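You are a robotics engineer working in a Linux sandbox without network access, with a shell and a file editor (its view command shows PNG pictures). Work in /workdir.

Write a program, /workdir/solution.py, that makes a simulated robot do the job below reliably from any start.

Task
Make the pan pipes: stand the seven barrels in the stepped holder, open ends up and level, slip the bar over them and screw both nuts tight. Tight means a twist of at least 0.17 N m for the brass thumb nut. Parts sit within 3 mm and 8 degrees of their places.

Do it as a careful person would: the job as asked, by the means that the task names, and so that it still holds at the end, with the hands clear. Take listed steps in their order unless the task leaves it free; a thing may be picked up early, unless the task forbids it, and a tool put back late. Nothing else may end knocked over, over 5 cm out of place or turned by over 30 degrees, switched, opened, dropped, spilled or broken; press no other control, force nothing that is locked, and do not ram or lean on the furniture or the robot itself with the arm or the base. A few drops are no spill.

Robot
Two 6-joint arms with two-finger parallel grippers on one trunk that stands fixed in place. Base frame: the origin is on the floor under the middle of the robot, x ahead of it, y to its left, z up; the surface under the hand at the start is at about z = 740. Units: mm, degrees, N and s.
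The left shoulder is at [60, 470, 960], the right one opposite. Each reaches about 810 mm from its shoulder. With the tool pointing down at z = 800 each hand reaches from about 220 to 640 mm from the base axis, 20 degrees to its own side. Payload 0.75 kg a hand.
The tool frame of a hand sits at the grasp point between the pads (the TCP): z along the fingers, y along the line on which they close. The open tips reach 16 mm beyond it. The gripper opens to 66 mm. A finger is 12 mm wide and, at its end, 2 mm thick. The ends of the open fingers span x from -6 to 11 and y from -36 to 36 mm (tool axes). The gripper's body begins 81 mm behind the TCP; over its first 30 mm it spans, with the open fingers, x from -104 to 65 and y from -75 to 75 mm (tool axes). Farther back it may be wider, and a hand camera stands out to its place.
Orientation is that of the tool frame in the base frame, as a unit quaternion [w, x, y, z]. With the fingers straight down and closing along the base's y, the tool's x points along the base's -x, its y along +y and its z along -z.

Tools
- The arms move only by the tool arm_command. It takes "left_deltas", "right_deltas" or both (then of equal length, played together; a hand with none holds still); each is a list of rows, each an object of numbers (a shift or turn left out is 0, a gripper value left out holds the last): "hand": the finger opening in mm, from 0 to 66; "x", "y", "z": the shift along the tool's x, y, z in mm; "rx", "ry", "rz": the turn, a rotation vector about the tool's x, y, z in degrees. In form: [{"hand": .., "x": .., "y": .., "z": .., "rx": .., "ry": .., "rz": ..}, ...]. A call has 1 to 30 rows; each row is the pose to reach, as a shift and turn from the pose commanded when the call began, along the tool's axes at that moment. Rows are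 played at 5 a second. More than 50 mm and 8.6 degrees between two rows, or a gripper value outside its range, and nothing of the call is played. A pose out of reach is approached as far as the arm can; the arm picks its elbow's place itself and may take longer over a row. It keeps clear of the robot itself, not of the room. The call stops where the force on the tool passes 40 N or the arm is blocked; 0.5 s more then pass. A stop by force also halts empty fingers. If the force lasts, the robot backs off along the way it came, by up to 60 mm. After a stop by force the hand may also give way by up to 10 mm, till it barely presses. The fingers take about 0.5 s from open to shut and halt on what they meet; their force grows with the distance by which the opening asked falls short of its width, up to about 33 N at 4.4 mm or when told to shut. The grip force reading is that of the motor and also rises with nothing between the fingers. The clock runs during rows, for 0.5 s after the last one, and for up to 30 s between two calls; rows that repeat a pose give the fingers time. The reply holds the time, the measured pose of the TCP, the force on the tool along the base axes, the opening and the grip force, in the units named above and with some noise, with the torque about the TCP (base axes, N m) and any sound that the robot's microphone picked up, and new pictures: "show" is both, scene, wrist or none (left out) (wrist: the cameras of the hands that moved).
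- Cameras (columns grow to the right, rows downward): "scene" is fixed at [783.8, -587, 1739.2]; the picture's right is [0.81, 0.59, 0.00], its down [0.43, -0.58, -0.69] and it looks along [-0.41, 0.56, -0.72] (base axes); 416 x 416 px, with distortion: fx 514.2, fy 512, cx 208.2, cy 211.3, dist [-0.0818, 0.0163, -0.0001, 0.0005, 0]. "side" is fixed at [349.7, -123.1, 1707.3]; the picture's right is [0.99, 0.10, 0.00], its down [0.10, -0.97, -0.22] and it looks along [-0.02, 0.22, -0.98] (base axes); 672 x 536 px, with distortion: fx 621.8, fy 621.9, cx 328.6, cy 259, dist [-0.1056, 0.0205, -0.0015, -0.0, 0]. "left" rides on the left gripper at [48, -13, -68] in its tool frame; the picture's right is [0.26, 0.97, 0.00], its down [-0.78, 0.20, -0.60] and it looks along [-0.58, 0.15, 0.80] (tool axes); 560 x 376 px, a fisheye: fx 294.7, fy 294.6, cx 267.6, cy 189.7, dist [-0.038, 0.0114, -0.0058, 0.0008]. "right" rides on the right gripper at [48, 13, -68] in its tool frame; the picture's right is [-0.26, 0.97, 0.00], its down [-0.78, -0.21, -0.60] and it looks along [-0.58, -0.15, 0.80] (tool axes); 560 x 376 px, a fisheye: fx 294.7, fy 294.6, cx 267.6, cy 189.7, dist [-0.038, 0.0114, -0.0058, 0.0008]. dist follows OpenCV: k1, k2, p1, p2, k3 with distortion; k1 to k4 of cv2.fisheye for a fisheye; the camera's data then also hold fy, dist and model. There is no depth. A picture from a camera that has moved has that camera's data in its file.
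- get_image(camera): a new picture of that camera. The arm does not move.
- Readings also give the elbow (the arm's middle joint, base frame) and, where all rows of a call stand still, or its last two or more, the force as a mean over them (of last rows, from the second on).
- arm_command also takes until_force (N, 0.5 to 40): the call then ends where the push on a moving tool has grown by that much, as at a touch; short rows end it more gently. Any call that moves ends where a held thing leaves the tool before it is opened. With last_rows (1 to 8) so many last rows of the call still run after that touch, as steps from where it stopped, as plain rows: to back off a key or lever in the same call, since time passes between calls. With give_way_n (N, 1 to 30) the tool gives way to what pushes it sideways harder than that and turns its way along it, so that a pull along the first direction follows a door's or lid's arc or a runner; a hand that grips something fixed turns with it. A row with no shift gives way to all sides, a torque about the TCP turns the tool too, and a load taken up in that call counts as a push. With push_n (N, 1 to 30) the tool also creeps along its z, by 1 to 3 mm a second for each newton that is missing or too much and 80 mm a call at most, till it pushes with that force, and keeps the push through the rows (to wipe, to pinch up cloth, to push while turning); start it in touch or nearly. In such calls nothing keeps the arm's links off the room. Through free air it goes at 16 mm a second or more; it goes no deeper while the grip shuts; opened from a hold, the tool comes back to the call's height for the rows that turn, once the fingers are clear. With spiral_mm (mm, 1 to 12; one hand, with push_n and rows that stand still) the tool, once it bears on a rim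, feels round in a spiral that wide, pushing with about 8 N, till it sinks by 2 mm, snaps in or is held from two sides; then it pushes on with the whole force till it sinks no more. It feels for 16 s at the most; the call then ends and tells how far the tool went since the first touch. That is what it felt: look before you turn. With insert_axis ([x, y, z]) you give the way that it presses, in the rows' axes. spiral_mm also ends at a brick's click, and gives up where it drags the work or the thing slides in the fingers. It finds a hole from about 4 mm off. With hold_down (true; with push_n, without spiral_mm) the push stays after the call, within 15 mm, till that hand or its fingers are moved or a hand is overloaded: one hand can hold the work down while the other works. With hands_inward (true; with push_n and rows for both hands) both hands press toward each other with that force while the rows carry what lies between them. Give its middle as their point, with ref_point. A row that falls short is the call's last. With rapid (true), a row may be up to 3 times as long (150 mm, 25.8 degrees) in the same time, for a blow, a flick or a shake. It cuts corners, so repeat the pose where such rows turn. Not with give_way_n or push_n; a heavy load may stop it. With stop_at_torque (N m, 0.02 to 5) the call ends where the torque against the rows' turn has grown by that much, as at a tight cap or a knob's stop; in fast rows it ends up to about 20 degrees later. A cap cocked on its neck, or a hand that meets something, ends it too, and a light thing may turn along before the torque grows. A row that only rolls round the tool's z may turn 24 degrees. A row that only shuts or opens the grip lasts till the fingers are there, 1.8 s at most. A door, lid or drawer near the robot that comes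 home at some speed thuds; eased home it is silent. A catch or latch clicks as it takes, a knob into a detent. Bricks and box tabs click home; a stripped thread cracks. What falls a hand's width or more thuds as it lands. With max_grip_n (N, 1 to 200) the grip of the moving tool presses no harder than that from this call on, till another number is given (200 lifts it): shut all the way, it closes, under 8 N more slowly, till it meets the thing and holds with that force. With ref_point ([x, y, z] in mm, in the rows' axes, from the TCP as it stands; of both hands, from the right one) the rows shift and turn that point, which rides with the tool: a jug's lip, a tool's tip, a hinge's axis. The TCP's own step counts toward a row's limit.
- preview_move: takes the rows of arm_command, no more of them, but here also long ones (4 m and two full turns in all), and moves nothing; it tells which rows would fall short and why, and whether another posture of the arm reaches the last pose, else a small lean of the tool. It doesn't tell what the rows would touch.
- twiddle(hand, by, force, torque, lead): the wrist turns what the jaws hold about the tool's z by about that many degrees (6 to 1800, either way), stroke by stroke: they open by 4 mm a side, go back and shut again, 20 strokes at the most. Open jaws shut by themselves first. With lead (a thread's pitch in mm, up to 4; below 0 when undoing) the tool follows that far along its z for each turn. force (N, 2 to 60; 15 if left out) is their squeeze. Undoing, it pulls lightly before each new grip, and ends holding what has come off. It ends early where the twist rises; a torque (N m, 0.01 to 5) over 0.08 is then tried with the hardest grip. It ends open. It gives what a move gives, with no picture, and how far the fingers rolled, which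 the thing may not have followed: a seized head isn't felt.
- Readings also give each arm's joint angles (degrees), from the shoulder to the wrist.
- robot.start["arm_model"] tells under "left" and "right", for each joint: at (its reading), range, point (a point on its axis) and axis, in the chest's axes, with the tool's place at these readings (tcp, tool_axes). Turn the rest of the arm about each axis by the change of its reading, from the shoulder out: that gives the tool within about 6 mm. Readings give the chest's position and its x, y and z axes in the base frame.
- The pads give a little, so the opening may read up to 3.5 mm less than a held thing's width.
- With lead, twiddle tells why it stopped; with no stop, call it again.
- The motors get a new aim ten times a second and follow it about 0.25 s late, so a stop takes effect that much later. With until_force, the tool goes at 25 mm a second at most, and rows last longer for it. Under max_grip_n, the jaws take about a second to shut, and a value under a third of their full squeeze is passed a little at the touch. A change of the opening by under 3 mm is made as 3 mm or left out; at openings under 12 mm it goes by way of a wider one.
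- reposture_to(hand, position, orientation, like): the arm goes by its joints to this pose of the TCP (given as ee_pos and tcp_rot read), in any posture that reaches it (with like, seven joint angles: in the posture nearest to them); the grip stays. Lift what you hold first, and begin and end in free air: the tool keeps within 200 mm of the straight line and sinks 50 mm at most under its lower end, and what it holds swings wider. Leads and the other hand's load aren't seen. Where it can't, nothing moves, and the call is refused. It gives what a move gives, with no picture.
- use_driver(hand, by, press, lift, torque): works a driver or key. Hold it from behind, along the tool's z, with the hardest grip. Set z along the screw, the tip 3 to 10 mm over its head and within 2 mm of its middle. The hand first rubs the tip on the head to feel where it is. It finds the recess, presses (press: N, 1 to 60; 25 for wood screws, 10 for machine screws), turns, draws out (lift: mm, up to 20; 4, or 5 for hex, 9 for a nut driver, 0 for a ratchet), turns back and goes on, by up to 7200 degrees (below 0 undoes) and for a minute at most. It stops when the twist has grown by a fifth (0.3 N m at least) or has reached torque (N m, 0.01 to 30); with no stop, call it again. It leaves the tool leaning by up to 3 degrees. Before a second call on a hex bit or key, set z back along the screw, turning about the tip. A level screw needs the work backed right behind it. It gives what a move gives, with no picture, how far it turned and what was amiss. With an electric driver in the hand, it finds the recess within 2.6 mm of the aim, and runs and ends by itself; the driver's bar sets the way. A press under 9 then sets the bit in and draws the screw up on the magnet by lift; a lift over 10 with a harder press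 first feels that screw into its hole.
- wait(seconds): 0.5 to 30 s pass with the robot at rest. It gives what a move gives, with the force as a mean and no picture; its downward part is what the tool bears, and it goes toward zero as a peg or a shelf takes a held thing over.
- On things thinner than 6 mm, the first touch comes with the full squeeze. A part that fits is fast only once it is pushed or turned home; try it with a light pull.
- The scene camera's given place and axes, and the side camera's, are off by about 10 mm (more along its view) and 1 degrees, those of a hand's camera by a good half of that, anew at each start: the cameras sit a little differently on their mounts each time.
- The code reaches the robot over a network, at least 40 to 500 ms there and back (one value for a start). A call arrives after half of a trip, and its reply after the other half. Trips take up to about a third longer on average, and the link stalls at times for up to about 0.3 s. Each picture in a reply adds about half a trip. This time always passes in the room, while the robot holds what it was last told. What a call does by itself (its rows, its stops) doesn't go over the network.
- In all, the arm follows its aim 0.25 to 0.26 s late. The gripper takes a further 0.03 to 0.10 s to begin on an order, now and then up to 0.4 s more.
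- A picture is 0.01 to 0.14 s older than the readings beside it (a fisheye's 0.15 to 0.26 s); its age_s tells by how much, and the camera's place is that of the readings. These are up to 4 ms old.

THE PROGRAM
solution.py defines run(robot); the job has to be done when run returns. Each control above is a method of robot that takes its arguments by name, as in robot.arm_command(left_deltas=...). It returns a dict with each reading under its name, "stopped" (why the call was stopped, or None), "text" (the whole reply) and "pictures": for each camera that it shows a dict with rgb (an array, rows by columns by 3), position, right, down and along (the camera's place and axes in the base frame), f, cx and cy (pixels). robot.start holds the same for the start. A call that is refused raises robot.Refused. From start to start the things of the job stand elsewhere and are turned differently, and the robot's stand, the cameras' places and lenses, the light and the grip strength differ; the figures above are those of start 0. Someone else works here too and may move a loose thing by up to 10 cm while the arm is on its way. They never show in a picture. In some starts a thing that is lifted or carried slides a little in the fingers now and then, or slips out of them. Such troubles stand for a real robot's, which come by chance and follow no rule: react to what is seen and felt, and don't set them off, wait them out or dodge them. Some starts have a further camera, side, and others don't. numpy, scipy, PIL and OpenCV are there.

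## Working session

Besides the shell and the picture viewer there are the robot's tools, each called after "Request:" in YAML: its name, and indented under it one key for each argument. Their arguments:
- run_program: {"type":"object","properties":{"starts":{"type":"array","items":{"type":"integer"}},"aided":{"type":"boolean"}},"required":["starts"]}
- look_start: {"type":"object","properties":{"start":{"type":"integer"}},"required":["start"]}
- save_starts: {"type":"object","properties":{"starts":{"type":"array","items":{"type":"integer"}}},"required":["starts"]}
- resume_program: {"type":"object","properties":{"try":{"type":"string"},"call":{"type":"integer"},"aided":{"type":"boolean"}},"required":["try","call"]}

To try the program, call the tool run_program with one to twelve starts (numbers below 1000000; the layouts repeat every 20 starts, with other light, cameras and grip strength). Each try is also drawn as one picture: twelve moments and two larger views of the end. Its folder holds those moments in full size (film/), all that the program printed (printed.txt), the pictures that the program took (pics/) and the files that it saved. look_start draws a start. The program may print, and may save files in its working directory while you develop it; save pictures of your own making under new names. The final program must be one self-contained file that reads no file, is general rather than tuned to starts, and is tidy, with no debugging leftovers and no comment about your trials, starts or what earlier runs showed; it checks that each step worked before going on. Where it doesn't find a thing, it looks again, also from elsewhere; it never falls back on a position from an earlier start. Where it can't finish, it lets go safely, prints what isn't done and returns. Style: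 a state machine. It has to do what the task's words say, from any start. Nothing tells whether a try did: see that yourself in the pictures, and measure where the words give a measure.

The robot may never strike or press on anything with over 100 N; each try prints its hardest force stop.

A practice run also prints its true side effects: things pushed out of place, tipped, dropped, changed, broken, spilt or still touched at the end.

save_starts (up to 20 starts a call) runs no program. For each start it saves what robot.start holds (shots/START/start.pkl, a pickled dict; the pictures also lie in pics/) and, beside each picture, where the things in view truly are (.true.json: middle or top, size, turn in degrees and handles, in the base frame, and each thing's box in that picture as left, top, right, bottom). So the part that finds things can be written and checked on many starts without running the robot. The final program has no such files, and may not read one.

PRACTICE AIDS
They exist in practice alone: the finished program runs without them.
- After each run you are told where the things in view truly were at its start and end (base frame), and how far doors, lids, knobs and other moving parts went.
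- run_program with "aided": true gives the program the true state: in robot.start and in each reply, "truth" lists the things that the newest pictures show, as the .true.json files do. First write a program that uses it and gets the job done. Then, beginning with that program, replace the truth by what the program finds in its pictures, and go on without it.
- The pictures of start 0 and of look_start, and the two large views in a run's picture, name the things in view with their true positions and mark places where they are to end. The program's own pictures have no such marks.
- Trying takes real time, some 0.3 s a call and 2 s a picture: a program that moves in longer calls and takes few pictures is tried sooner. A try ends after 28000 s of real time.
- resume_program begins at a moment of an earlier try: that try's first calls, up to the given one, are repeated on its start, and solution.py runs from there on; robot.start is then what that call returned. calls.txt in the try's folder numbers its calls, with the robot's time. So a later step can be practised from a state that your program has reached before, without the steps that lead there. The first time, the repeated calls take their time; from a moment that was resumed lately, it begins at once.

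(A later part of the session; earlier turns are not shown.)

```bash
cd /workdir && cat src/track.py src/kit.py
```

```text
# ---------------------------------------------------------------- finding modelled edges in pictures

PAINT = {'table': (188, 188, 153), 'board': (86, 115, 128), 'ply': (157, 154, 117), 'block': (128, 110, 79),
         'bar': (137, 114, 88), 'hole': (38, 34, 22), 'steel': (150, 155, 160), 'label': (205, 215, 212),
         'finger': (42, 46, 44), 'brass': (150, 135, 48), 'pink': (165, 110, 138), 'purple': (100, 72, 143),
         'blue': (58, 85, 150), 'green': (54, 130, 76), 'yellow': (160, 148, 44), 'orange': (165, 105, 39),
         'red': (140, 57, 47)}
PAINTS = list(PAINT)
SHADES = np.log(np.array(list(PAINT.values()), float) + 8)
GLOSSY = PAINTS.index('pink')


class Solid:
    """A convex piece: a prism given by the corners of its two ends, or a cylinder along z."""

    def __init__(self, paint, corners=None, centre=None, radius=0, half=0, traced=True):
        self.paint, self.traced = PAINTS.index(paint), traced
        self.round = corners is None
        if self.round:
            self.centre, self.radius, self.half = np.array(centre, float), radius, half
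            self.reach = math.hypot(radius, half)
            turns = np.arange(16) * math.pi / 8
            self.corners = self.centre + [(radius * math.cos(a), radius * math.sin(a), z)
                                          for z in (-half, half) for a in turns]
            return
        self.corners = np.array(corners, float)
        self.centre = self.corners.mean(0)
        self.reach = np.linalg.norm(self.corners - self.centre, axis=1).max()
        n = len(self.corners) // 2
        ring = [(i, (i + 1) % n) for i in range(n)]
        self.links = np.array(ring + [(a + n, b + n) for a, b in ring] + [(i, i + n) for i in range(n)])
        a, b, c = self.corners[np.array([(0, 1, 2), (n, n + 1, n + 2)] + [(i, j, j + n) for i, j in ring]).T]
        normals = unit(np.cross(b - a, c - a))
        self.normals = normals * np.sign(((a - self.centre) * normals).sum(1))[:, None]
        self.offsets = (a * self.normals).sum(1)

    def hit(self, eye, rays):
        """Distance at which each ray enters the solid; inf where it misses."""
        if self.round:
            o = eye - self.centre
            a = np.maximum((rays[:, :2] ** 2).sum(1), 1e-12)
            b = rays[:, :2] @ o[:2]
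            disc = b * b - a * (o[:2] @ o[:2] - self.radius ** 2)
            root = np.sqrt(np.maximum(disc, 0))
            caps = (np.array([-self.half, self.half]) - o[2]) / (rays[:, 2:] + 1e-12)
            near = np.maximum((-b - root) / a, caps.min(1))
            far = np.where(disc > 0, np.minimum((-b + root) / a, caps.max(1)), -np.inf)
        else:
            slope = rays @ self.normals.T + 1e-12
            at = (self.offsets - self.normals @ eye) / slope
            near, far = np.where(slope < 0, at, -np.inf).max(1), np.where(slope > 0, at, np.inf).min(1)
        return np.where((near < far) & (near > 0), near, np.inf)

    def outline(self, eye, pitch):
        """Points and directions along the edges, about pitch radians apart as seen from eye.

        The sheen of a glossy tube blurs its flanks inward, so these points are numbered in opposite pairs.
        """
        step = max(pitch * np.linalg.norm(self.centre - eye), .5)
        points, tangents, pairs, ends = [], [], [], []
        if self.round:
            n = max(12, int(4 * math.pi * self.radius / step))
            turns = (np.arange(n) + .5) * 2 * math.pi / n
            ring = np.stack([np.cos(turns), np.sin(turns), 0 * turns], 1)
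            for z in [self.half] if self.half < .1 else [self.half, -self.half]:
                points.append(self.centre + ring * self.radius + [0, 0, z])
                tangents.append(np.cross(UP, ring))
                pairs.append(np.zeros(n, int))
            o = eye - self.centre
            if math.hypot(o[0], o[1]) > self.radius * 1.05 and self.half >= .1:
                for side in (-1, 1):
                    a = math.atan2(o[1], o[0]) + side * math.acos(self.radius / math.hypot(o[0], o[1]))
                    p = self.centre + self.radius * np.array([math.cos(a), math.sin(a), 0])
                    ends.append((p - UP * self.half, p + UP * self.half))
        else:
            ends = self.corners[self.links]
        for a, b in ends:
            n = max(1, min(48, int(np.linalg.norm(b - a) / step + 1e-6)))
            points.append(a + ((np.arange(n) + .5) / n)[:, None] * (b - a))
            tangents.append(np.tile(unit(b - a), (n, 1)))
            pairs.append(np.arange(1, n + 1) * (self.paint >= GLOSSY))
        return np.vstack(points), np.vstack(tangents), np.concatenate(pairs)


def box(paint, xs, ys, zs, traced=True):
    ring = [(xs[0], ys[0]), (xs[1], ys[0]), (xs[1], ys[1]), (xs[0], ys[1])]
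    return Solid(paint, [(x, y, z) for z in zs for x, y in ring], traced=traced)


def cylinder(paint, x, y, zs, radius, traced=True):
    return Solid(paint, centre=(x, y, (zs[0] + zs[1]) / 2), radius=radius, half=(zs[1] - zs[0]) / 2, traced=traced)


def opening(x, y, z, radius, traced=True):
    return cylinder('hole', x, y, (z - .03, z + .03), radius, traced)


def cast(parts, rays):
    """Depth, paint and part index of the first thing on each camera ray. A part is (pose in the camera, solids)."""
    depth, paint, owner = np.full(len(rays), np.inf), np.zeros(len(rays), int), np.full(len(rays), -1)
    for index, (pose, solids) in enumerate(parts):
        eye, local = inv(pose)[:3, 3], rays @ pose[:3, :3]
        for solid in solids:
            way = solid.centre - eye
            gap = way @ way - solid.reach ** 2
            near = np.flatnonzero(local @ way > math.sqrt(gap)) if gap > 0 else np.arange(len(rays))
            if len(near):
                at = solid.hit(eye, local[near])
                first = at < depth[near]
                near = near[first]
                depth[near], paint[near], owner[near] = at[first], solid.paint, index
    return depth, paint, owner


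def sample(image, pixels):
    if not pixels.size:
        return np.zeros(pixels.shape[:-1] + image.shape[2:])
    flat = pixels.reshape(len(pixels), -1, 2).astype(np.float32)
    values = cv2.remap(image, flat[..., 0], flat[..., 1], cv2.INTER_LINEAR, borderMode=cv2.BORDER_REPLICATE)
    return values.reshape(pixels.shape[:-1] + image.shape[2:])


class Edges:
    """Visible edge points of some parts, with the colour step to be expected across each."""

    def __init__(self, view, parts, wanted, pitch):
        found = [(np.zeros((0, 3)), np.zeros((0, 3)), np.zeros(0, int), np.zeros(0, int))]
        for index in wanted:
            pose, solids = parts[index]
            for solid in solids:
                if solid.traced:
                    p, t, pair = solid.outline(inv(pose)[:3, 3], pitch)
                    found.append((apply(pose, p), t @ pose[:3, :3].T, np.full(len(p), index),
                                  np.where(pair, pair + 50 * index, 0)))
        self.point, tangent, self.owner, self.pair = (np.concatenate(a) for a in zip(*found))
        self.pixel = view.project(self.point)
        self.normal = unit(view.project(self.point + tangent * .1) - self.pixel)[:, ::-1] * [1, -1]
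        self.keep(view.sees(self.point))
        self.keep(cast(parts, unit(self.point))[0] > np.linalg.norm(self.point, axis=1) - 1.5)
        across = self.pixel[:, None] + self.normal[:, None] * np.array([-3, -.6, .6, 3])[:, None]
        _, paint, owner = (a.reshape(-1, 4) for a in cast(parts, view.rays(across.reshape(-1, 2))))
        self.paints = paint[:, 1:3]
        self.dark = np.isin(self.paints, [PAINTS.index('hole'), PAINTS.index('finger')]).any(1) & (self.pair == 0)
        step = SHADES[paint[:, 1]] - SHADES[paint[:, 2]]
        self.weights = unit(step - np.where(self.dark, 0, .85 + .15 * (self.pair > 0))[:, None] * step.mean(1)[:, None])
        self.contrast = (step * self.weights).sum(1)
        outer, outer_owner = paint[:, [0, 3]], owner[:, [0, 3]]
        rim = (outer == PAINTS.index('hole')) & (outer_owner == owner[:, 1:3]) & (self.paints >= GLOSSY)
        clean = ((outer == self.paints) | rim).all(1)
        own = (owner[:, 1:3] == self.owner[:, None]).any(1)
        self.keep(clean & own & (self.contrast > .2) & (paint != PAINTS.index('steel')).all(1))
        self.keep((self.pair == 0) | (np.bincount(self.pair, minlength=1)[self.pair] == 2))

    def keep(self, which):
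        for name, values in vars(self).items():
            setattr(self, name, values[which])

    def paired(self, values):
        """These values, with those of each pair of points replaced by their mean."""
        sums = np.zeros((self.pair.max() + 1,) + values.shape[1:])
        np.add.at(sums, self.pair, values)
        return np.where((self.pair > 0).reshape((-1,) + (1,) * (values.ndim - 1)), sums[self.pair] / 2, values)

    def search(self, view, reach):
        """Offset along each normal of the matching step within about reach pixels, and whether there is one."""
        soft = self.pair > 0
        reach = reach + 1.5 * soft
        steps = np.arange(-math.ceil(reach.max()) - 4, math.ceil(reach.max()) + 4.01, .5)
        lines = self.pixel[:, None] + self.normal[:, None] * steps[:, None]
        side = self.normal[:, None, ::-1] * [1.3, -1.3]
        colours = sum(sample(view.rgb, lines + k * side) for k in (-1, 0, 1)) / 3
        shade = (np.log(colours + 8) * self.weights[:, None]).sum(2)
        drop = np.where(soft[:, None], shade[:, 3:-13] - shade[:, 13:-3], shade[:, 5:-11] - shade[:, 11:-5])
        drop /= self.contrast[:, None]
        rows, away = np.arange(len(drop)), abs(steps[8:-8]) / reach[:, None]
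        best = (np.minimum(drop, 1 + .1 * drop) * np.exp(-.35 * away ** 2) * (away <= 1)).argmax(1)
        found = (drop[rows, best] > .25) & (abs(steps[best + 8]) < reach - .5)
        near = colours[rows[:, None], best[:, None] + np.arange(17)]
        change = near[:, 2:4].sum(1) - near[:, -4:-2].sum(1)
        mix = (near * (change - soft[:, None] * change.mean(1, keepdims=True))[:, None]).sum(2)
        slope = (mix[:, :-2] - mix[:, 2:]) * (abs(np.arange(-7, 8)) <= 5 + 2 * soft[:, None])
        slope = np.maximum(slope - .4 * slope.max(1, keepdims=True), 0) + 1e-9
        offset = steps[best + 8] + slope @ np.arange(-3.5, 3.6, .5) / slope.sum(1)
        return self.paired(offset), self.paired(found * 1.0) == 1

    def slopes(self, view):
        """How each point's offset along its normal changes with a shift and turn in the camera's frame."""
        moved = view.project(self.point[:, None] + np.eye(3) * .01) - self.pixel[:, None]
        slopes = (moved * self.normal[:, None]).sum(2) / .01
        return self.paired(np.hstack([slopes, np.cross(self.point, slopes)]))

    def best_of(self, view, steps):
        """Of some shifts and turns in the camera's frame, the one that lays the edges best on the picture."""
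        shade, scores = cv2.GaussianBlur(np.log(view.rgb + 8), (0, 0), 2), []
        for some in np.array_split(steps, len(steps) // 400 + 1):
            pixels = view.project(self.point @ rot(some[:, 3:]).transpose(0, 2, 1) + some[:, None, :3])
            drop = sample(shade, pixels - self.normal * 4) - sample(shade, pixels + self.normal * 4)
            scores.append(np.clip((drop * self.weights).sum(2) / self.contrast, -.6, .6).mean(1))
        return steps[np.concatenate(scores).argmax()]


TABLE_Z = 740.0
BOARD_TOP, BOARD_HALF = 11.0, (110, 260)
BARRELS = {'pink': (58.3, 60, -220), 'purple': (65.4, 0, 190), 'blue': (73.4, -60, 130), 'green': (82.4, 60, 220),
           'yellow': (87.3, 60, -160), 'orange': (98.0, 0, -190), 'red': (110.0, 60, 160)}
BARREL_RADIUS, SOCKET_TOP = 6.0, 29.0
HOLDER_AT, BAR_AT = (45, 0, 0), (-50, -20, 19)
HOLE_PITCH, STEP_PLUS_LENGTH, POST_TOP, STUD_TOP, STUD_Y = 17.0, 155.7, 102.0, 122.0, 88.0
BAR_THICK, NUT_HEIGHT, NUT_COLLAR, NUT_RADIUS = 8.0, 14.0, 4.0, 11.85


def hole_mouth(name):
    return np.array([0, (list(BARRELS).index(name) - 3) * HOLE_PITCH, STEP_PLUS_LENGTH - BARRELS[name][0]])


def board_solids():
    (x, y), top = BOARD_HALF, BOARD_TOP
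    solids = [box('board', (-x, x), (-y, y), (top - .5, top)),
              box('table', (.1 - x, x - .1), (.1 - y, y - .1), (0, top - .5), False),
              box('label', (-105.3, -90.9), (-55, 55), (top, top + .2)),
              box('block', (19.6, 70.4), (-11.8, 11.8), (top, 36))]
    for s in (-1, 1):
        solids += [box('block', (19.6, 70.4), (s * 70.7, s * 112.4), (top, 36)),
                   box('block', (-69.8, -30.2), (s * 70 - 23.7, s * 70 - 16.3), (top, 19))]
    return solids + [box('block', (x - 13.4, x + 13.4), (y - 13.4, y + 13.4), (top, SOCKET_TOP))
                     for _, x, y in BARRELS.values()]


def holder_solids():
    solids = []
    for s in (-1, 1):
        solids += [box('ply', (-13, 13), (s * 59.6, s * 99.9), (BOARD_TOP, POST_TOP)),
                   cylinder('steel', 0, s * STUD_Y, (POST_TOP, STUD_TOP), 3, False)]
    for name in BARRELS:
        _, y, z = hole_mouth(name)
        solids += [box('ply', (-13, 13), (y - HOLE_PITCH / 2, y + HOLE_PITCH / 2), (BOARD_TOP, z)), opening(0, y, z, 6.2)]
    return solids


def bar_solids():
    solids = []
    for s in (-1, 1):
        solids += [box('bar', (-13.8, 13.8), (s * 60.2, s * 99.8), (0, BAR_THICK)),
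                   box('bar', (s * 7.5, s * 13.8), (-60.2, 60.2), (0, BAR_THICK)),
                   opening(0, s * STUD_Y, BAR_THICK, 3.6)]
    return solids


def barrel_solids(name):
    length = BARRELS[name][0]
    return [cylinder(name, 0, 0, (0, length), BARREL_RADIUS - .1), opening(0, 0, length, 4.7, False)]


def nut_solids():
    """The flanks mirror their surroundings, so only the top face and its hole are traced."""
    return [cylinder('brass', 0, 0, (NUT_HEIGHT - .1, NUT_HEIGHT), NUT_RADIUS), opening(0, 0, NUT_HEIGHT, 3.3),
            cylinder('steel', 0, 0, (NUT_COLLAR, NUT_HEIGHT - .1), NUT_RADIUS - .1, False),
            cylinder('steel', 0, 0, (0, NUT_COLLAR), 6.5, False), opening(0, 0, 0, 3.3, False)]


def finger_solids(width):
    """The fingertips, and unpainted blocks that hide what lies behind the knuckles."""
    rings = {15.4: ((-1.4, -.06), (8.6, -.06), (8.6, 1.55), (-1.4, 1.55)),
             -25: ((-16, 4.07), (10.8, 4.07), (16.2, 20.5), (-16, 20.5))}
    solids = []
    for s in (-1, 1):
        solids += [Solid('finger', [(x, s * (width / 2 + y), z) for z, ring in rings.items() for x, y in ring]),
                   box('steel', (-30, 22), (s * (width / 2 + 16), s * (width / 2 + 50)), (-22, -75), False),
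                   box('steel', (-30, 12), (s * (width / 2 + 3), s * (width / 2 + 24)), (-23, -75), False)]
    return solids


def board_guesses(view):
    """The two likeliest poses of the board in the base frame, from its blue outline in one picture."""
    cell, centre, half = 8.0, np.array([420.0, 50.0]), 75
    grid = np.stack(np.meshgrid(*[np.arange(-half, half + 1) * cell] * 2), -1)
    shade = cv2.GaussianBlur(np.log(view.rgb + 8), (0, 0), 1)
    blue = shade[..., 2] - shade[..., 0]
    x, y = np.meshgrid(np.arange(-18, 19) * cell, np.arange(-37, 38) * cell)
    outside = np.maximum(abs(x) - BOARD_HALF[0], abs(y) - BOARD_HALF[1])
    inner, outer = (outside < -6) & (outside > -30), (outside > 6) & (outside < 30)
    pattern = (inner / inner.sum() - outer / outer.sum()).astype(np.float32)
    best = (-np.inf,)
    for angle in np.radians(np.arange(-90, 90, 3)):
        plane = yawed(angle, [*centre, TABLE_Z + BOARD_TOP])
        points = apply(inv(view.given) @ plane, np.dstack([grid, 0 * grid[..., 0]]))
        seen = view.sees(points)
        values = sample(blue, view.project(points))
        if seen.sum() < 200:
            continue
        flat = np.clip(values - np.percentile(values[seen], 15) - .3, -.25, .25) * seen
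        _, score, _, (i, j) = cv2.minMaxLoc(cv2.matchTemplate(flat.astype(np.float32), pattern, cv2.TM_CCORR))
        if score > best[0]:
            best = (score, plane @ frame(None, [*grid[j + 37, i + 18], -BOARD_TOP]))
    return [best[1], best[1] @ yawed(math.pi)] if len(best) > 1 else []
```

```bash
cd /workdir && cat src/world.py src/arm.py src/blob.py
```

```text
# ---------------------------------------------------------------- what is known, and how well

def spread(shift, turn):
    """Standard errors of a pose: shifts in mm and turns in degrees, each one number or three."""
    return np.r_[np.ones(3) * shift, np.ones(3) * turn * DEG]


def grid(*axes):
    return np.array(list(itertools.product(*axes)), float)


class Node:
    """An uncertain pose (in the board's frame, or the tool frame of the arm that carries it) or six joint offsets."""

    def __init__(self, slot, pose, solids=(), arm=None):
        self.slot, self.pose, self.solids, self.arm, self.known = slot, pose, solids, arm, True


class World:
    """One Kalman filter over the board, the parts, the arms' joint offsets and the hand cameras' mounts."""

    def __init__(self):
        self.nodes, self.cov, self.parts = [], np.zeros((0, 0)), {}
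        self.site = self.add(np.eye(4), spread(0, 0))
        self.add_part('board', np.eye(4), board_solids(), spread(0, 0))
        self.add_part('holder', shifted(*HOLDER_AT), holder_solids(), spread((1, 1, .1), (.1, .1, .5)))
        self.add_part('bar', shifted(*BAR_AT), bar_solids(), spread((2, 2, .1), (.1, .1, 1)))
        for name, (_, x, y) in BARRELS.items():
            self.add_part(name, shifted(x, y, BOARD_TOP), barrel_solids(name), spread((.5, .5, .1), 1))

    def add(self, pose, errors, solids=(), arm=None):
        node = Node(slice(len(self.cov), len(self.cov) + 6), pose, solids, arm)
        self.nodes.append(node)
        self.cov = np.pad(self.cov, (0, 6))
        self.loosen(node, errors)
        return node

    def add_part(self, name, pose, solids, errors):
        self.parts[name] = self.add(pose, errors, solids)

    def loosen(self, node, errors, about=None):
        """Allow for further errors, in the node's own axes or about another frame given like its pose."""
        lever = np.eye(6) if about is None else adjoint(inv(node.pose) @ about)
        self.cov[node.slot, node.slot] += lever * np.square(errors) @ lever.T

    def put(self, node, pose, errors, arm=None, about=None):
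        """Forget all about a node and give it a new pose."""
        node.pose, node.arm, node.known = pose, arm, True
        self.cov[node.slot], self.cov[:, node.slot] = 0, 0
        self.loosen(node, errors, about)

    def pose_of(self, name):
        part = self.parts[name]
        return part.arm.tool() @ part.pose if part.arm else part.pose

    def save(self):
        return [node.pose for node in self.nodes], self.cov.copy()

    def restore(self, state):
        for node, pose in zip(self.nodes, state[0]):
            node.pose = pose
        self.cov = state[1].copy()

    def scene(self, arm):
        """What this arm's camera has before it: names, poses in the camera with solids, and their Jacobians."""
        eye = inv(arm.mount.pose)
        pose, jacobian = arm.chain.forward(arm.q + arm.bias.pose)
        hand = eye @ inv(arm.slack.pose)
        site = hand @ inv(pose) @ self.site.pose
        carried, resting = np.zeros((2, 6, len(self.cov)))
        carried[:, arm.mount.slot] = resting[:, arm.mount.slot] = -np.eye(6)
        resting[:, arm.slack.slot], resting[:, self.site.slot] = -adjoint(eye), adjoint(site)
        resting[:, arm.bias.slot] = -adjoint(hand @ frame(pose[:3, :3].T)) @ jacobian
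        names, parts, jacobians = ['fingers'], [(eye, finger_solids(arm.width))], [carried]
        for name, part in self.parts.items():
            if part.known and part.arm in (arm, None):
                names.append(name)
                parts.append(((eye if part.arm else site) @ part.pose, part.solids))
                jacobians.append((carried if part.arm else resting).copy())
                jacobians[-1][:, part.slot] = adjoint(parts[-1][0])
        return names, parts, np.array(jacobians)

    def edges(self, arm, view, wanted, pitch=.016):
        names, parts, jacobians = self.scene(arm)
        edges = Edges(view, parts, [i for i, name in enumerate(names) if name in wanted], pitch)
        return names, edges, jacobians

    def shift(self, step):
        for node in self.nodes:
            node.pose = node.pose + step[node.slot] if node.pose.ndim == 1 else node.pose @ twist(step[node.slot])

    def snap(self, arm, view, wanted, steps):
        """A coarse start for fit: take the best of some steps of the named parts in the camera's frame."""
        names, edges, jacobians = self.edges(arm, view, wanted, .025)
        if len(edges.point) > 10:
            h = jacobians[names.index(wanted[0])]
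            gain = self.cov @ h.T @ np.linalg.inv(h @ self.cov @ h.T + np.diag(spread(.2, .05) ** 2))
            self.shift(gain @ edges.best_of(view, steps))

    def fit(self, arm, view, wanted, rounds=3):
        """Draw the named parts' edges onto the picture. Tells for each how many there are and what share matches."""
        moved, size = np.zeros(len(self.cov)), np.eye(len(self.cov))
        for remaining in range(rounds, -1, -1):
            names, edges, jacobians = self.edges(arm, view, wanted)
            if len(edges.point) < 10:
                return {}
            slopes = np.einsum('ni,nij->nj', edges.slopes(view), jacobians[edges.owner])
            doubt = np.sqrt(((slopes @ self.cov) * slopes).sum(1))
            reach = 3 + np.minimum(2.5 * doubt, 11) * (remaining / rounds) ** 2
            offset, found = edges.search(view, reach)
            step = 0 * moved
            for k in range(7):
                scale = np.maximum(reach * .6 * .7 ** k, reach * .2)
                weight = found / (1 + ((offset - slopes @ step) / scale) ** 2) ** 2 / .8 ** 2
                normal = size + self.cov @ slopes.T @ (slopes * weight[:, None])
                step = np.linalg.solve(normal, self.cov @ (slopes.T @ (weight * offset)) - moved)
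            self.shift(step)
            moved += step
        self.cov = np.linalg.solve(normal, self.cov)
        self.cov = (self.cov + self.cov.T) / 2
        good = found & (abs(offset - slopes @ step) < 1)
        return {names[i]: (np.sum(edges.owner == i), good[edges.owner == i].mean()) for i in set(edges.owner)}

    def observe(self, arm, view, wanted, rounds=3):
        """Learn from a hand picture. Returns the parts that it confirms and those that it refutes."""
        self.put(arm.slack, np.eye(4), spread(.5, .1))
        self.loosen(arm.bias, np.full(6, .03 * DEG))
        for name in wanted:
            if name not in ('fingers', 'board'):
                part = self.parts[name]
                if part.arm:
                    self.loosen(part, spread((.1, .03, .3), (.1, .5, .1)), shifted(3, 0, 10))
                else:
                    self.loosen(part, spread((.2, .2, .05), .05))
        before, refuted = self.save(), set()
        while True:
            marks = self.fit(arm, view, set(wanted) - refuted, rounds)
            poor = {name for name, (count, share) in marks.items() if count >= 12 and share < .5}
            if not poor:
                return {name for name, (count, _) in marks.items() if count >= 12}, refuted
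            self.restore(before)
            refuted |= poor


# ---------------------------------------------------------------- one arm

OPEN = 66.0
PLAY = np.array([.28, .8, .48, .12, .17, .38]) * DEG
MAX_STRETCH = 592.0


class Trouble(Exception):
    """A step did not work out."""


class Arm:
    """Moves the true tool frame through poses in the board's frame, making up for joint offsets and friction."""

    def __init__(self, robot, world, side):
        self.robot, self.world, self.side = robot, world, side
        self.chain = Chain(robot.start['arm_model'][side], np.array(robot.start['chest position']))
        self.read(robot.start)
        self.sag, self.heading = np.zeros(6), np.zeros(6)
        self.aim = self.chain.forward(self.q)[0]
        self.view = View(robot.start['pictures'][side])
        self.bias = world.add(np.zeros(6), np.array([1.5, 1.5, 2, 3, 3, 3]) * DEG)
        self.slack = world.add(np.eye(4), spread(0, 0))
        self.mount = world.add(inv(self.aim) @ self.view.given, spread((5, 5, 10), .5))

    def read(self, reply):
        w, x, y, z = reply[self.side + '_tcp_rot']
        told = frame(Rotation.from_quat([x, y, z, w]).as_matrix(), reply[self.side + '_ee_pos'])
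        q = np.radians(reply[self.side + '_joint angles'])[self.chain.used]
        pose, jacobian = self.chain.forward(q)
        weighted = jacobian.T / spread(.1, .04) ** 2
        self.q = q + np.linalg.solve(weighted @ jacobian + np.eye(6) / (.04 * DEG) ** 2, weighted @ difference(pose, told))
        self.width, self.grip = reply[self.side + '_grip_width'], reply[self.side + '_grip_force']
        self.reply = reply

    def tool(self):
        return inv(self.world.site.pose) @ self.chain.forward(self.q + self.bias.pose)[0] @ self.slack.pose

    def joints(self, pose, seed=None):
        """Joint readings at which the tool truly has this pose; None where there are none."""
        goal, offsets = self.world.site.pose @ pose @ inv(self.slack.pose), self.bias.pose
        if self.chain.stretch(goal) > MAX_STRETCH + 10:
            return None
        q = self.chain.solve(goal, (self.q if seed is None else seed) + offsets)
        return None if q is None else q - offsets

    def send(self, aims, **options):
        return self.command([self.chain.forward(aim)[0] for aim in aims], **options)

    def command(self, poses, hand=None, **options):
        """One call, through these commanded poses."""
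        rows, start = [], inv(self.aim)
        for self.aim in poses:
            step = difference(np.eye(4), start @ self.aim)
            rows.append(dict(zip(('x', 'y', 'z', 'rx', 'ry', 'rz'), np.r_[step[:3], step[3:] / DEG].tolist())))
            if hand is not None:
                rows[-1]['hand'] = float(hand)
        reply = self.robot.arm_command(**{self.side + '_deltas': rows}, **options)
        self.read(reply)
        if self.side in reply['pictures']:
            self.view = View(reply['pictures'][self.side])
        return reply

    def lose_aim(self):
        """After a call that ended at a pose of its own choosing."""
        self.sag, self.heading = np.zeros(6), np.zeros(6)
        self.aim = self.chain.forward(self.q)[0]

    def play(self, path, hold=0, learn=True, **options):
        """Follow joint readings. Each aim leads by the friction that the joint has to overcome. True if not stopped."""
        aims, last = [], self.q
        for q in path:
            self.heading = np.clip(self.heading + (q - last) / (.12 * DEG), -1, 1)
            aims.append(q + self.sag + PLAY * self.heading)
            last = q
        aims += aims[-1:] * hold
        show, start = options.pop('show', None), self.q
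        for first in range(0, len(aims), 30):
            if show and first + 30 >= len(aims):
                options['show'] = show
            if self.send(aims[first:first + 30], **options)['stopped']:
                self.lose_aim()
                return False
        if learn:
            lag = aims[-1] - self.q
            sliding = (abs(self.heading) == 1) & (abs(self.q - start) > .3 * DEG)
            self.sag = np.where(sliding, lag - PLAY * self.heading, np.clip(self.sag, lag - PLAY, lag + PLAY))
            self.heading = np.clip((lag - self.sag) / PLAY, -1, 1)
        return True

    def slide(self, pose, pace=8.0, **options):
        """Go straight to a pose, by so many mm a row."""
        path = [self.q]
        for step in line(self.tool(), pose, pace):
            path.append(self.joints(step, path[-1]))
            if path[-1] is None:
                raise Trouble(f'the {self.side} arm does not reach')
        return self.play(path[1:], **options)

    def swing(self, goal, **options):
        """Go to these joint readings by the shortest way of the joints, easing in and out."""
        a, b = self.chain.forward(self.q)[0], self.chain.forward(goal)[0]
        count = 2 + math.ceil(max(np.linalg.norm(a[:3, 3] - b[:3, 3]) / 20, abs(goal - self.q).sum() / (9 * DEG),
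                                  np.linalg.norm(difference(a, b)[3:]) / (4 * DEG)))
        shares = (1 - np.cos(np.arange(1, count + 1) * math.pi / count)) / 2
        return self.play([self.q + (goal - self.q) * share for share in shares], **options)

    def still(self, rows=1, **options):
        return self.command([self.aim] * rows, **options)

    def ease(self, shift, pace=1.0, **options):
        """Shift slowly with the commanded orientation untouched, which is the steadiest way to move."""
        pose, jacobian = self.chain.forward(self.q)
        shift = self.world.site.pose[:3, :3] @ shift
        heading = np.clip(self.heading[0] + np.linalg.solve(jacobian, np.r_[shift, 0, 0, 0])[0] / (.05 * DEG), -1, 1)
        shift = shift + jacobian[:3, 0] * PLAY[0] * (heading - self.heading[0])
        before, lag = self.q[0], self.chain.solve(self.aim, self.q)[0] - self.q[0]
        poses = line(self.aim, shifted(*shift) @ self.aim, pace)
        reply = self.command(poses + poses[-1:] * options.pop('hold', 0), **options)
        lag = self.chain.solve(self.aim, self.q)[0] - self.q[0]
        self.sag[0] = np.clip(self.sag[0], lag - PLAY[0], lag + PLAY[0])
        self.heading[0] = (lag - self.sag[0]) / PLAY[0]
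        return reply




# ---------------------------------------------------------------- finding a loose part by its colour

TONE_AXES = unit([[1, -1, 0], [1, 1, -2], [1, 1, 1]])
TONES = SHADES @ TONE_AXES.T


class Patch:
    """Some pixels of a picture, and how far each speaks for a part's paint rather than for the known things there."""

    def __init__(self, view, camera, parts, solids, corner, size, stride):
        self.camera, self.solids, self.view = camera, solids, view
        self.pixels = corner + np.stack(np.meshgrid(*[np.arange(0, n, stride) for n in size]), -1)
        self.rays = view.rays(self.pixels.reshape(-1, 2))
        self.depth, behind, _ = cast(parts, self.rays)
        tones = np.log(sample(cv2.GaussianBlur(view.rgb, (0, 0), .8), self.pixels).reshape(-1, 3) + 8) @ TONE_AXES.T
        hue, expected, own = tones[:, :2], TONES[behind, :2], TONES[solids[0].paint, :2]
        plain = np.linalg.norm(hue - expected, axis=1) < .1
        if plain.sum() > 100:
            hue = hue - np.median((hue - expected)[plain], 0)
        misfits = [np.linalg.norm(hue - paint * np.clip((hue * paint).sum(-1) / (paint ** 2).sum(-1), .7, 1.3)[:, None], axis=1)
                   for paint in (expected, own)]
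        usable = view.sees(self.rays * 100) & ~np.isin(behind, [PAINTS.index('steel'), PAINTS.index('finger')])
        self.evidence = (np.minimum(misfits[0], .15) - np.minimum(misfits[1], .15)) / .15 * usable
        sure = self.evidence > .5
        self.dark = np.clip(2 * (np.median(tones[sure, 2]) - tones[:, 2]) - 1.5, -1, 1) if sure.any() else 0 * sure

    def blobs(self):
        """The middle rays and the solid angles of the spots of this paint."""
        mask = (self.evidence > .4).reshape(self.pixels.shape[:2]).astype(np.uint8)
        mask = cv2.morphologyEx(cv2.morphologyEx(mask, cv2.MORPH_OPEN, np.ones((2, 2))), cv2.MORPH_CLOSE, np.ones((5, 5)))
        count, labels = cv2.connectedComponents(mask)
        cell = np.prod((self.pixels[1, 1] - self.pixels[0, 0]) / self.view.focus)
        return [(unit(self.rays[labels.ravel() == k].mean(0)), cell * np.sum(labels == k)) for k in range(1, count)]

    def score(self, pose):
        """The share of the patch that speaks for this pose, and the share that the part would cover."""
        depth, paint, _ = cast([(inv(self.camera) @ pose, self.solids)], self.rays)
        shown = depth < self.depth + 3
        hole = shown & (paint == PAINTS.index('hole'))
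        return np.array([self.evidence[shown].sum() + 2 * self.dark[hole].sum(), shown.sum()]) / len(shown)


def climb(score, pose, pivot, moves, size):
    """Improve a pose by ever smaller tries of some shifts and turns about the point pivot of its own frame."""
    best = score(pose)
    while size > .25:
        start = best
        for move in np.vstack([moves, -moves]) * size:
            about = frame(None, apply(pose, pivot))
            trial = about @ twist(move) @ inv(about) @ pose
            value = score(trial)
            if value > best:
                best, pose = value, trial
        if best == start:
            size /= 2
    return best, pose
```

```bash
cd /workdir && cat exp/dev.py exp/setup.py exp/lib.py exp/replay.py
```

```text
import pickle, time
np.set_printoptions(suppress=True,precision=2,linewidth=200)
class Rec:
    """records calls"""
    def __init__(s,robot): s._r=robot; s.start=robot.start; s.Refused=robot.Refused; s.log=[('start',{},robot.start)]
    def __getattr__(s,name):
        if name.startswith('_'): raise AttributeError(name)
        f=getattr(s._r,name)
        def g(**k):
            o=f(**k); s.log.append((name,k,o))
            if 'reach' in o.get('text','') : print('   !reach', len(s.log)-1,[l for l in o['text'].split('\n') if 'reach' in l])
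            if o.get('stopped'): print('   !stopped', len(s.log)-1, o['stopped'])
            return o
        return g
    def dump(s): pickle.dump(s.log,open('log.pkl','wb'))
def overlay(world,arm,view,wanted,name,s=2):
    names,E,_=world.edges(arm,view,wanted)
    im=cv2.resize(np.clip((view.rgb[...,::-1]/255)**.8*270,0,255).astype(np.uint8),None,fx=s,fy=s,interpolation=cv2.INTER_CUBIC)
    if len(E.point):
        off,ok=E.search(view,np.full(len(E.point),4.))
        for p,n,o,k in zip(E.pixel,E.normal,off,ok):
            a=tuple(((p+.5)*s-.5).round().astype(int))
            cv2.circle(im,a,1,(0,255,0) if k and abs(o)<.8 else (0,0,255),-1)
    cv2.imwrite(name,im)
_fit=World.fit
def fit(s,arm,view,wanted,rounds=3):
    m=_fit(s,arm,view,wanted,rounds); s.marks=m; return m
World.fit=fit
_obs=World.observe
def observe(s,arm,view,wanted,rounds=3):
    a=arm.tool(); t=time.time(); r=_obs(s,arm,view,wanted,rounds); n=len(arm.robot.log)-1; d=difference(a,arm.tool())
    print(f'  look {n} {arm.side} {time.time()-t:.1f}s d',d[:3],np.degrees(d[3:]),' '.join(f'{k}:{c}/{v:.2f}' for k,(c,v) in sorted(s.marks.items())),'REFUTED '+str(r[1]) if r[1] else '')
    overlay(s,arm,view,wanted,f'o{n:04d}_{arm.side}.jpg'); return r
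World.observe=observe
def P(T): return f'{T[:3,3]} z{T[:3,2]*57.3}'
Arm.__getstate__=lambda s:{k:v for k,v in vars(s).items() if k not in('robot','view','reply')}
_obs2=World.observe
SNAP=[]
def observe2(s,arm,view,wanted,rounds=3):
    b=pickle.dumps((s,arm)); r=_obs2(s,arm,view,wanted,rounds)
    SNAP.append(dict(n=len(arm.robot.log)-1,side=arm.side,wanted=list(wanted),before=b,after=pickle.dumps((s,arm)))); return r
World.observe=observe2
_dump=Rec.dump
def dump(s): _dump(s); pickle.dump(SNAP,open('snaps.pkl','wb'))
Rec.dump=dump
import sys
def _register():
    for c in [v for v in globals().values() if isinstance(v,type) and v.__module__==__name__]:
        c.__module__='__main__'; setattr(sys.modules['__main__'],c.__name__,c)
_register()
Node.__getstate__=lambda s:{k:v for k,v in vars(s).items() if k!='solids'}
def hand_pose(place, azimuth, tilt=0.):
    return yawed(azimuth, place) @ frame(rot([0, -tilt, 0]) @ np.diag([-1., 1, -1]))
ALL=['fingers','board','holder','bar']+list(BARRELS)
def acquire(w,arm):
    a=np.arange(-12,12.1,1.5)
    w.snap(arm,arm.view,['fingers'],grid(a,a,np.arange(-21,22,3),[0],[0],[0])); print(w.observe(arm,arm.view,['fingers'],4))
def find(w,arm):
    best=None; before=w.save(); g=np.arange(-8,8.1,1)*DEG
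    w.snap(arm,arm.view,['board','holder','bar'],grid([0],[0],[0],g,g,g[::2])); return w.observe(arm,arm.view,ALL,6)
def setup(robot,sides=('left','right')):
    w=World(); arms={s:Arm(robot,w,s) for s in ('left','right')}
    G=board_guesses(View(robot.start['pictures']['scene'])); G.sort(key=lambda T:-T[0,0]); w.put(w.site,G[0],spread((30,30,8),(.2,.2,3)))
    for s,a in arms.items(): acquire(w,a)
    for s,a in arms.items():
        sg=1 if s=='left' else -1
        a.swing(a.joints(hand_pose([-100,sg*330,300],-sg*.3)))
    for s in sides:
        a=arms[s]; sg=1 if s=='left' else -1
        a.swing(a.joints(hand_pose([-60,sg*120,260],-sg*.4)),hold=2,show='wrist',hand=30); find(w,a)
        a.swing(a.joints(hand_pose([-60,sg*150,190],-sg*1.2,.3)),hold=2,show='wrist',hand=10); w.observe(a,a.view,ALL,4)
        a.swing(a.joints(hand_pose([0,sg*150,190],sg*.2,0)),hold=2,show='wrist',hand=30); w.observe(a,a.view,ALL,4)
        print(s,'off',np.degrees(a.bias.pose),'mount',a.mount.pose[:3,3],'site',P(w.site.pose))
        if s!=sides[-1]: a.swing(a.joints(hand_pose([-100,sg*330,300],-sg*.3)))
    return w,arms
import sys,pickle,os
for f in ('geo','kin','track','kit','world','arm'): exec(open(f'/workdir/src/{f}.py').read())
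np.set_printoptions(suppress=True,precision=2,linewidth=200)
import __main__
def load(d):
    L=pickle.load(open(d+'/log.pkl','rb')); S=pickle.load(open(d+'/snaps.pkl','rb'))
    for s in S: s['view']=View(L[s['n']][2]['pictures'][s['side']])
    return L,S
def P(T): return f'{T[:3,3]} z{T[:3,2]*57.3}'
exec(open('/workdir/exp/dev.py').read().split('def overlay')[1].split('_fit=')[0].join(['def overlay','']))
def fresh(b):
    w,a=pickle.loads(b)
    for n,p in w.parts.items():
        p.solids=barrel_solids(n) if n in BARRELS else nut_solids() if 'nut' in n else globals()[n+'_solids']()
    return w,a
_fit=World.fit
def fit(s,*a,**k):
    s.marks=_fit(s,*a,**k); return s.marks
World.fit=fit
def marks(w): return ' '.join(f'{k}:{c}/{v:.2f}' for k,(c,v) in sorted(w.marks.items()))
import sys,pickle,os
d=os.path.abspath(sys.argv[1]); L=pickle.load(open(d+'/log.pkl','rb'))
exec(open(sys.argv[2] if len(sys.argv)>2 else '/workdir/solution.py').read())
os.chdir('/workdir/tmp')
class Fake:
    Refused=type('Refused',(Exception,),{}); start=L[0][2]; i=0
    def __getattr__(s,name):
        def f(**k):
            s.i+=1; assert L[s.i][0]==name; return L[s.i][2]
        return f
run(Fake())
```

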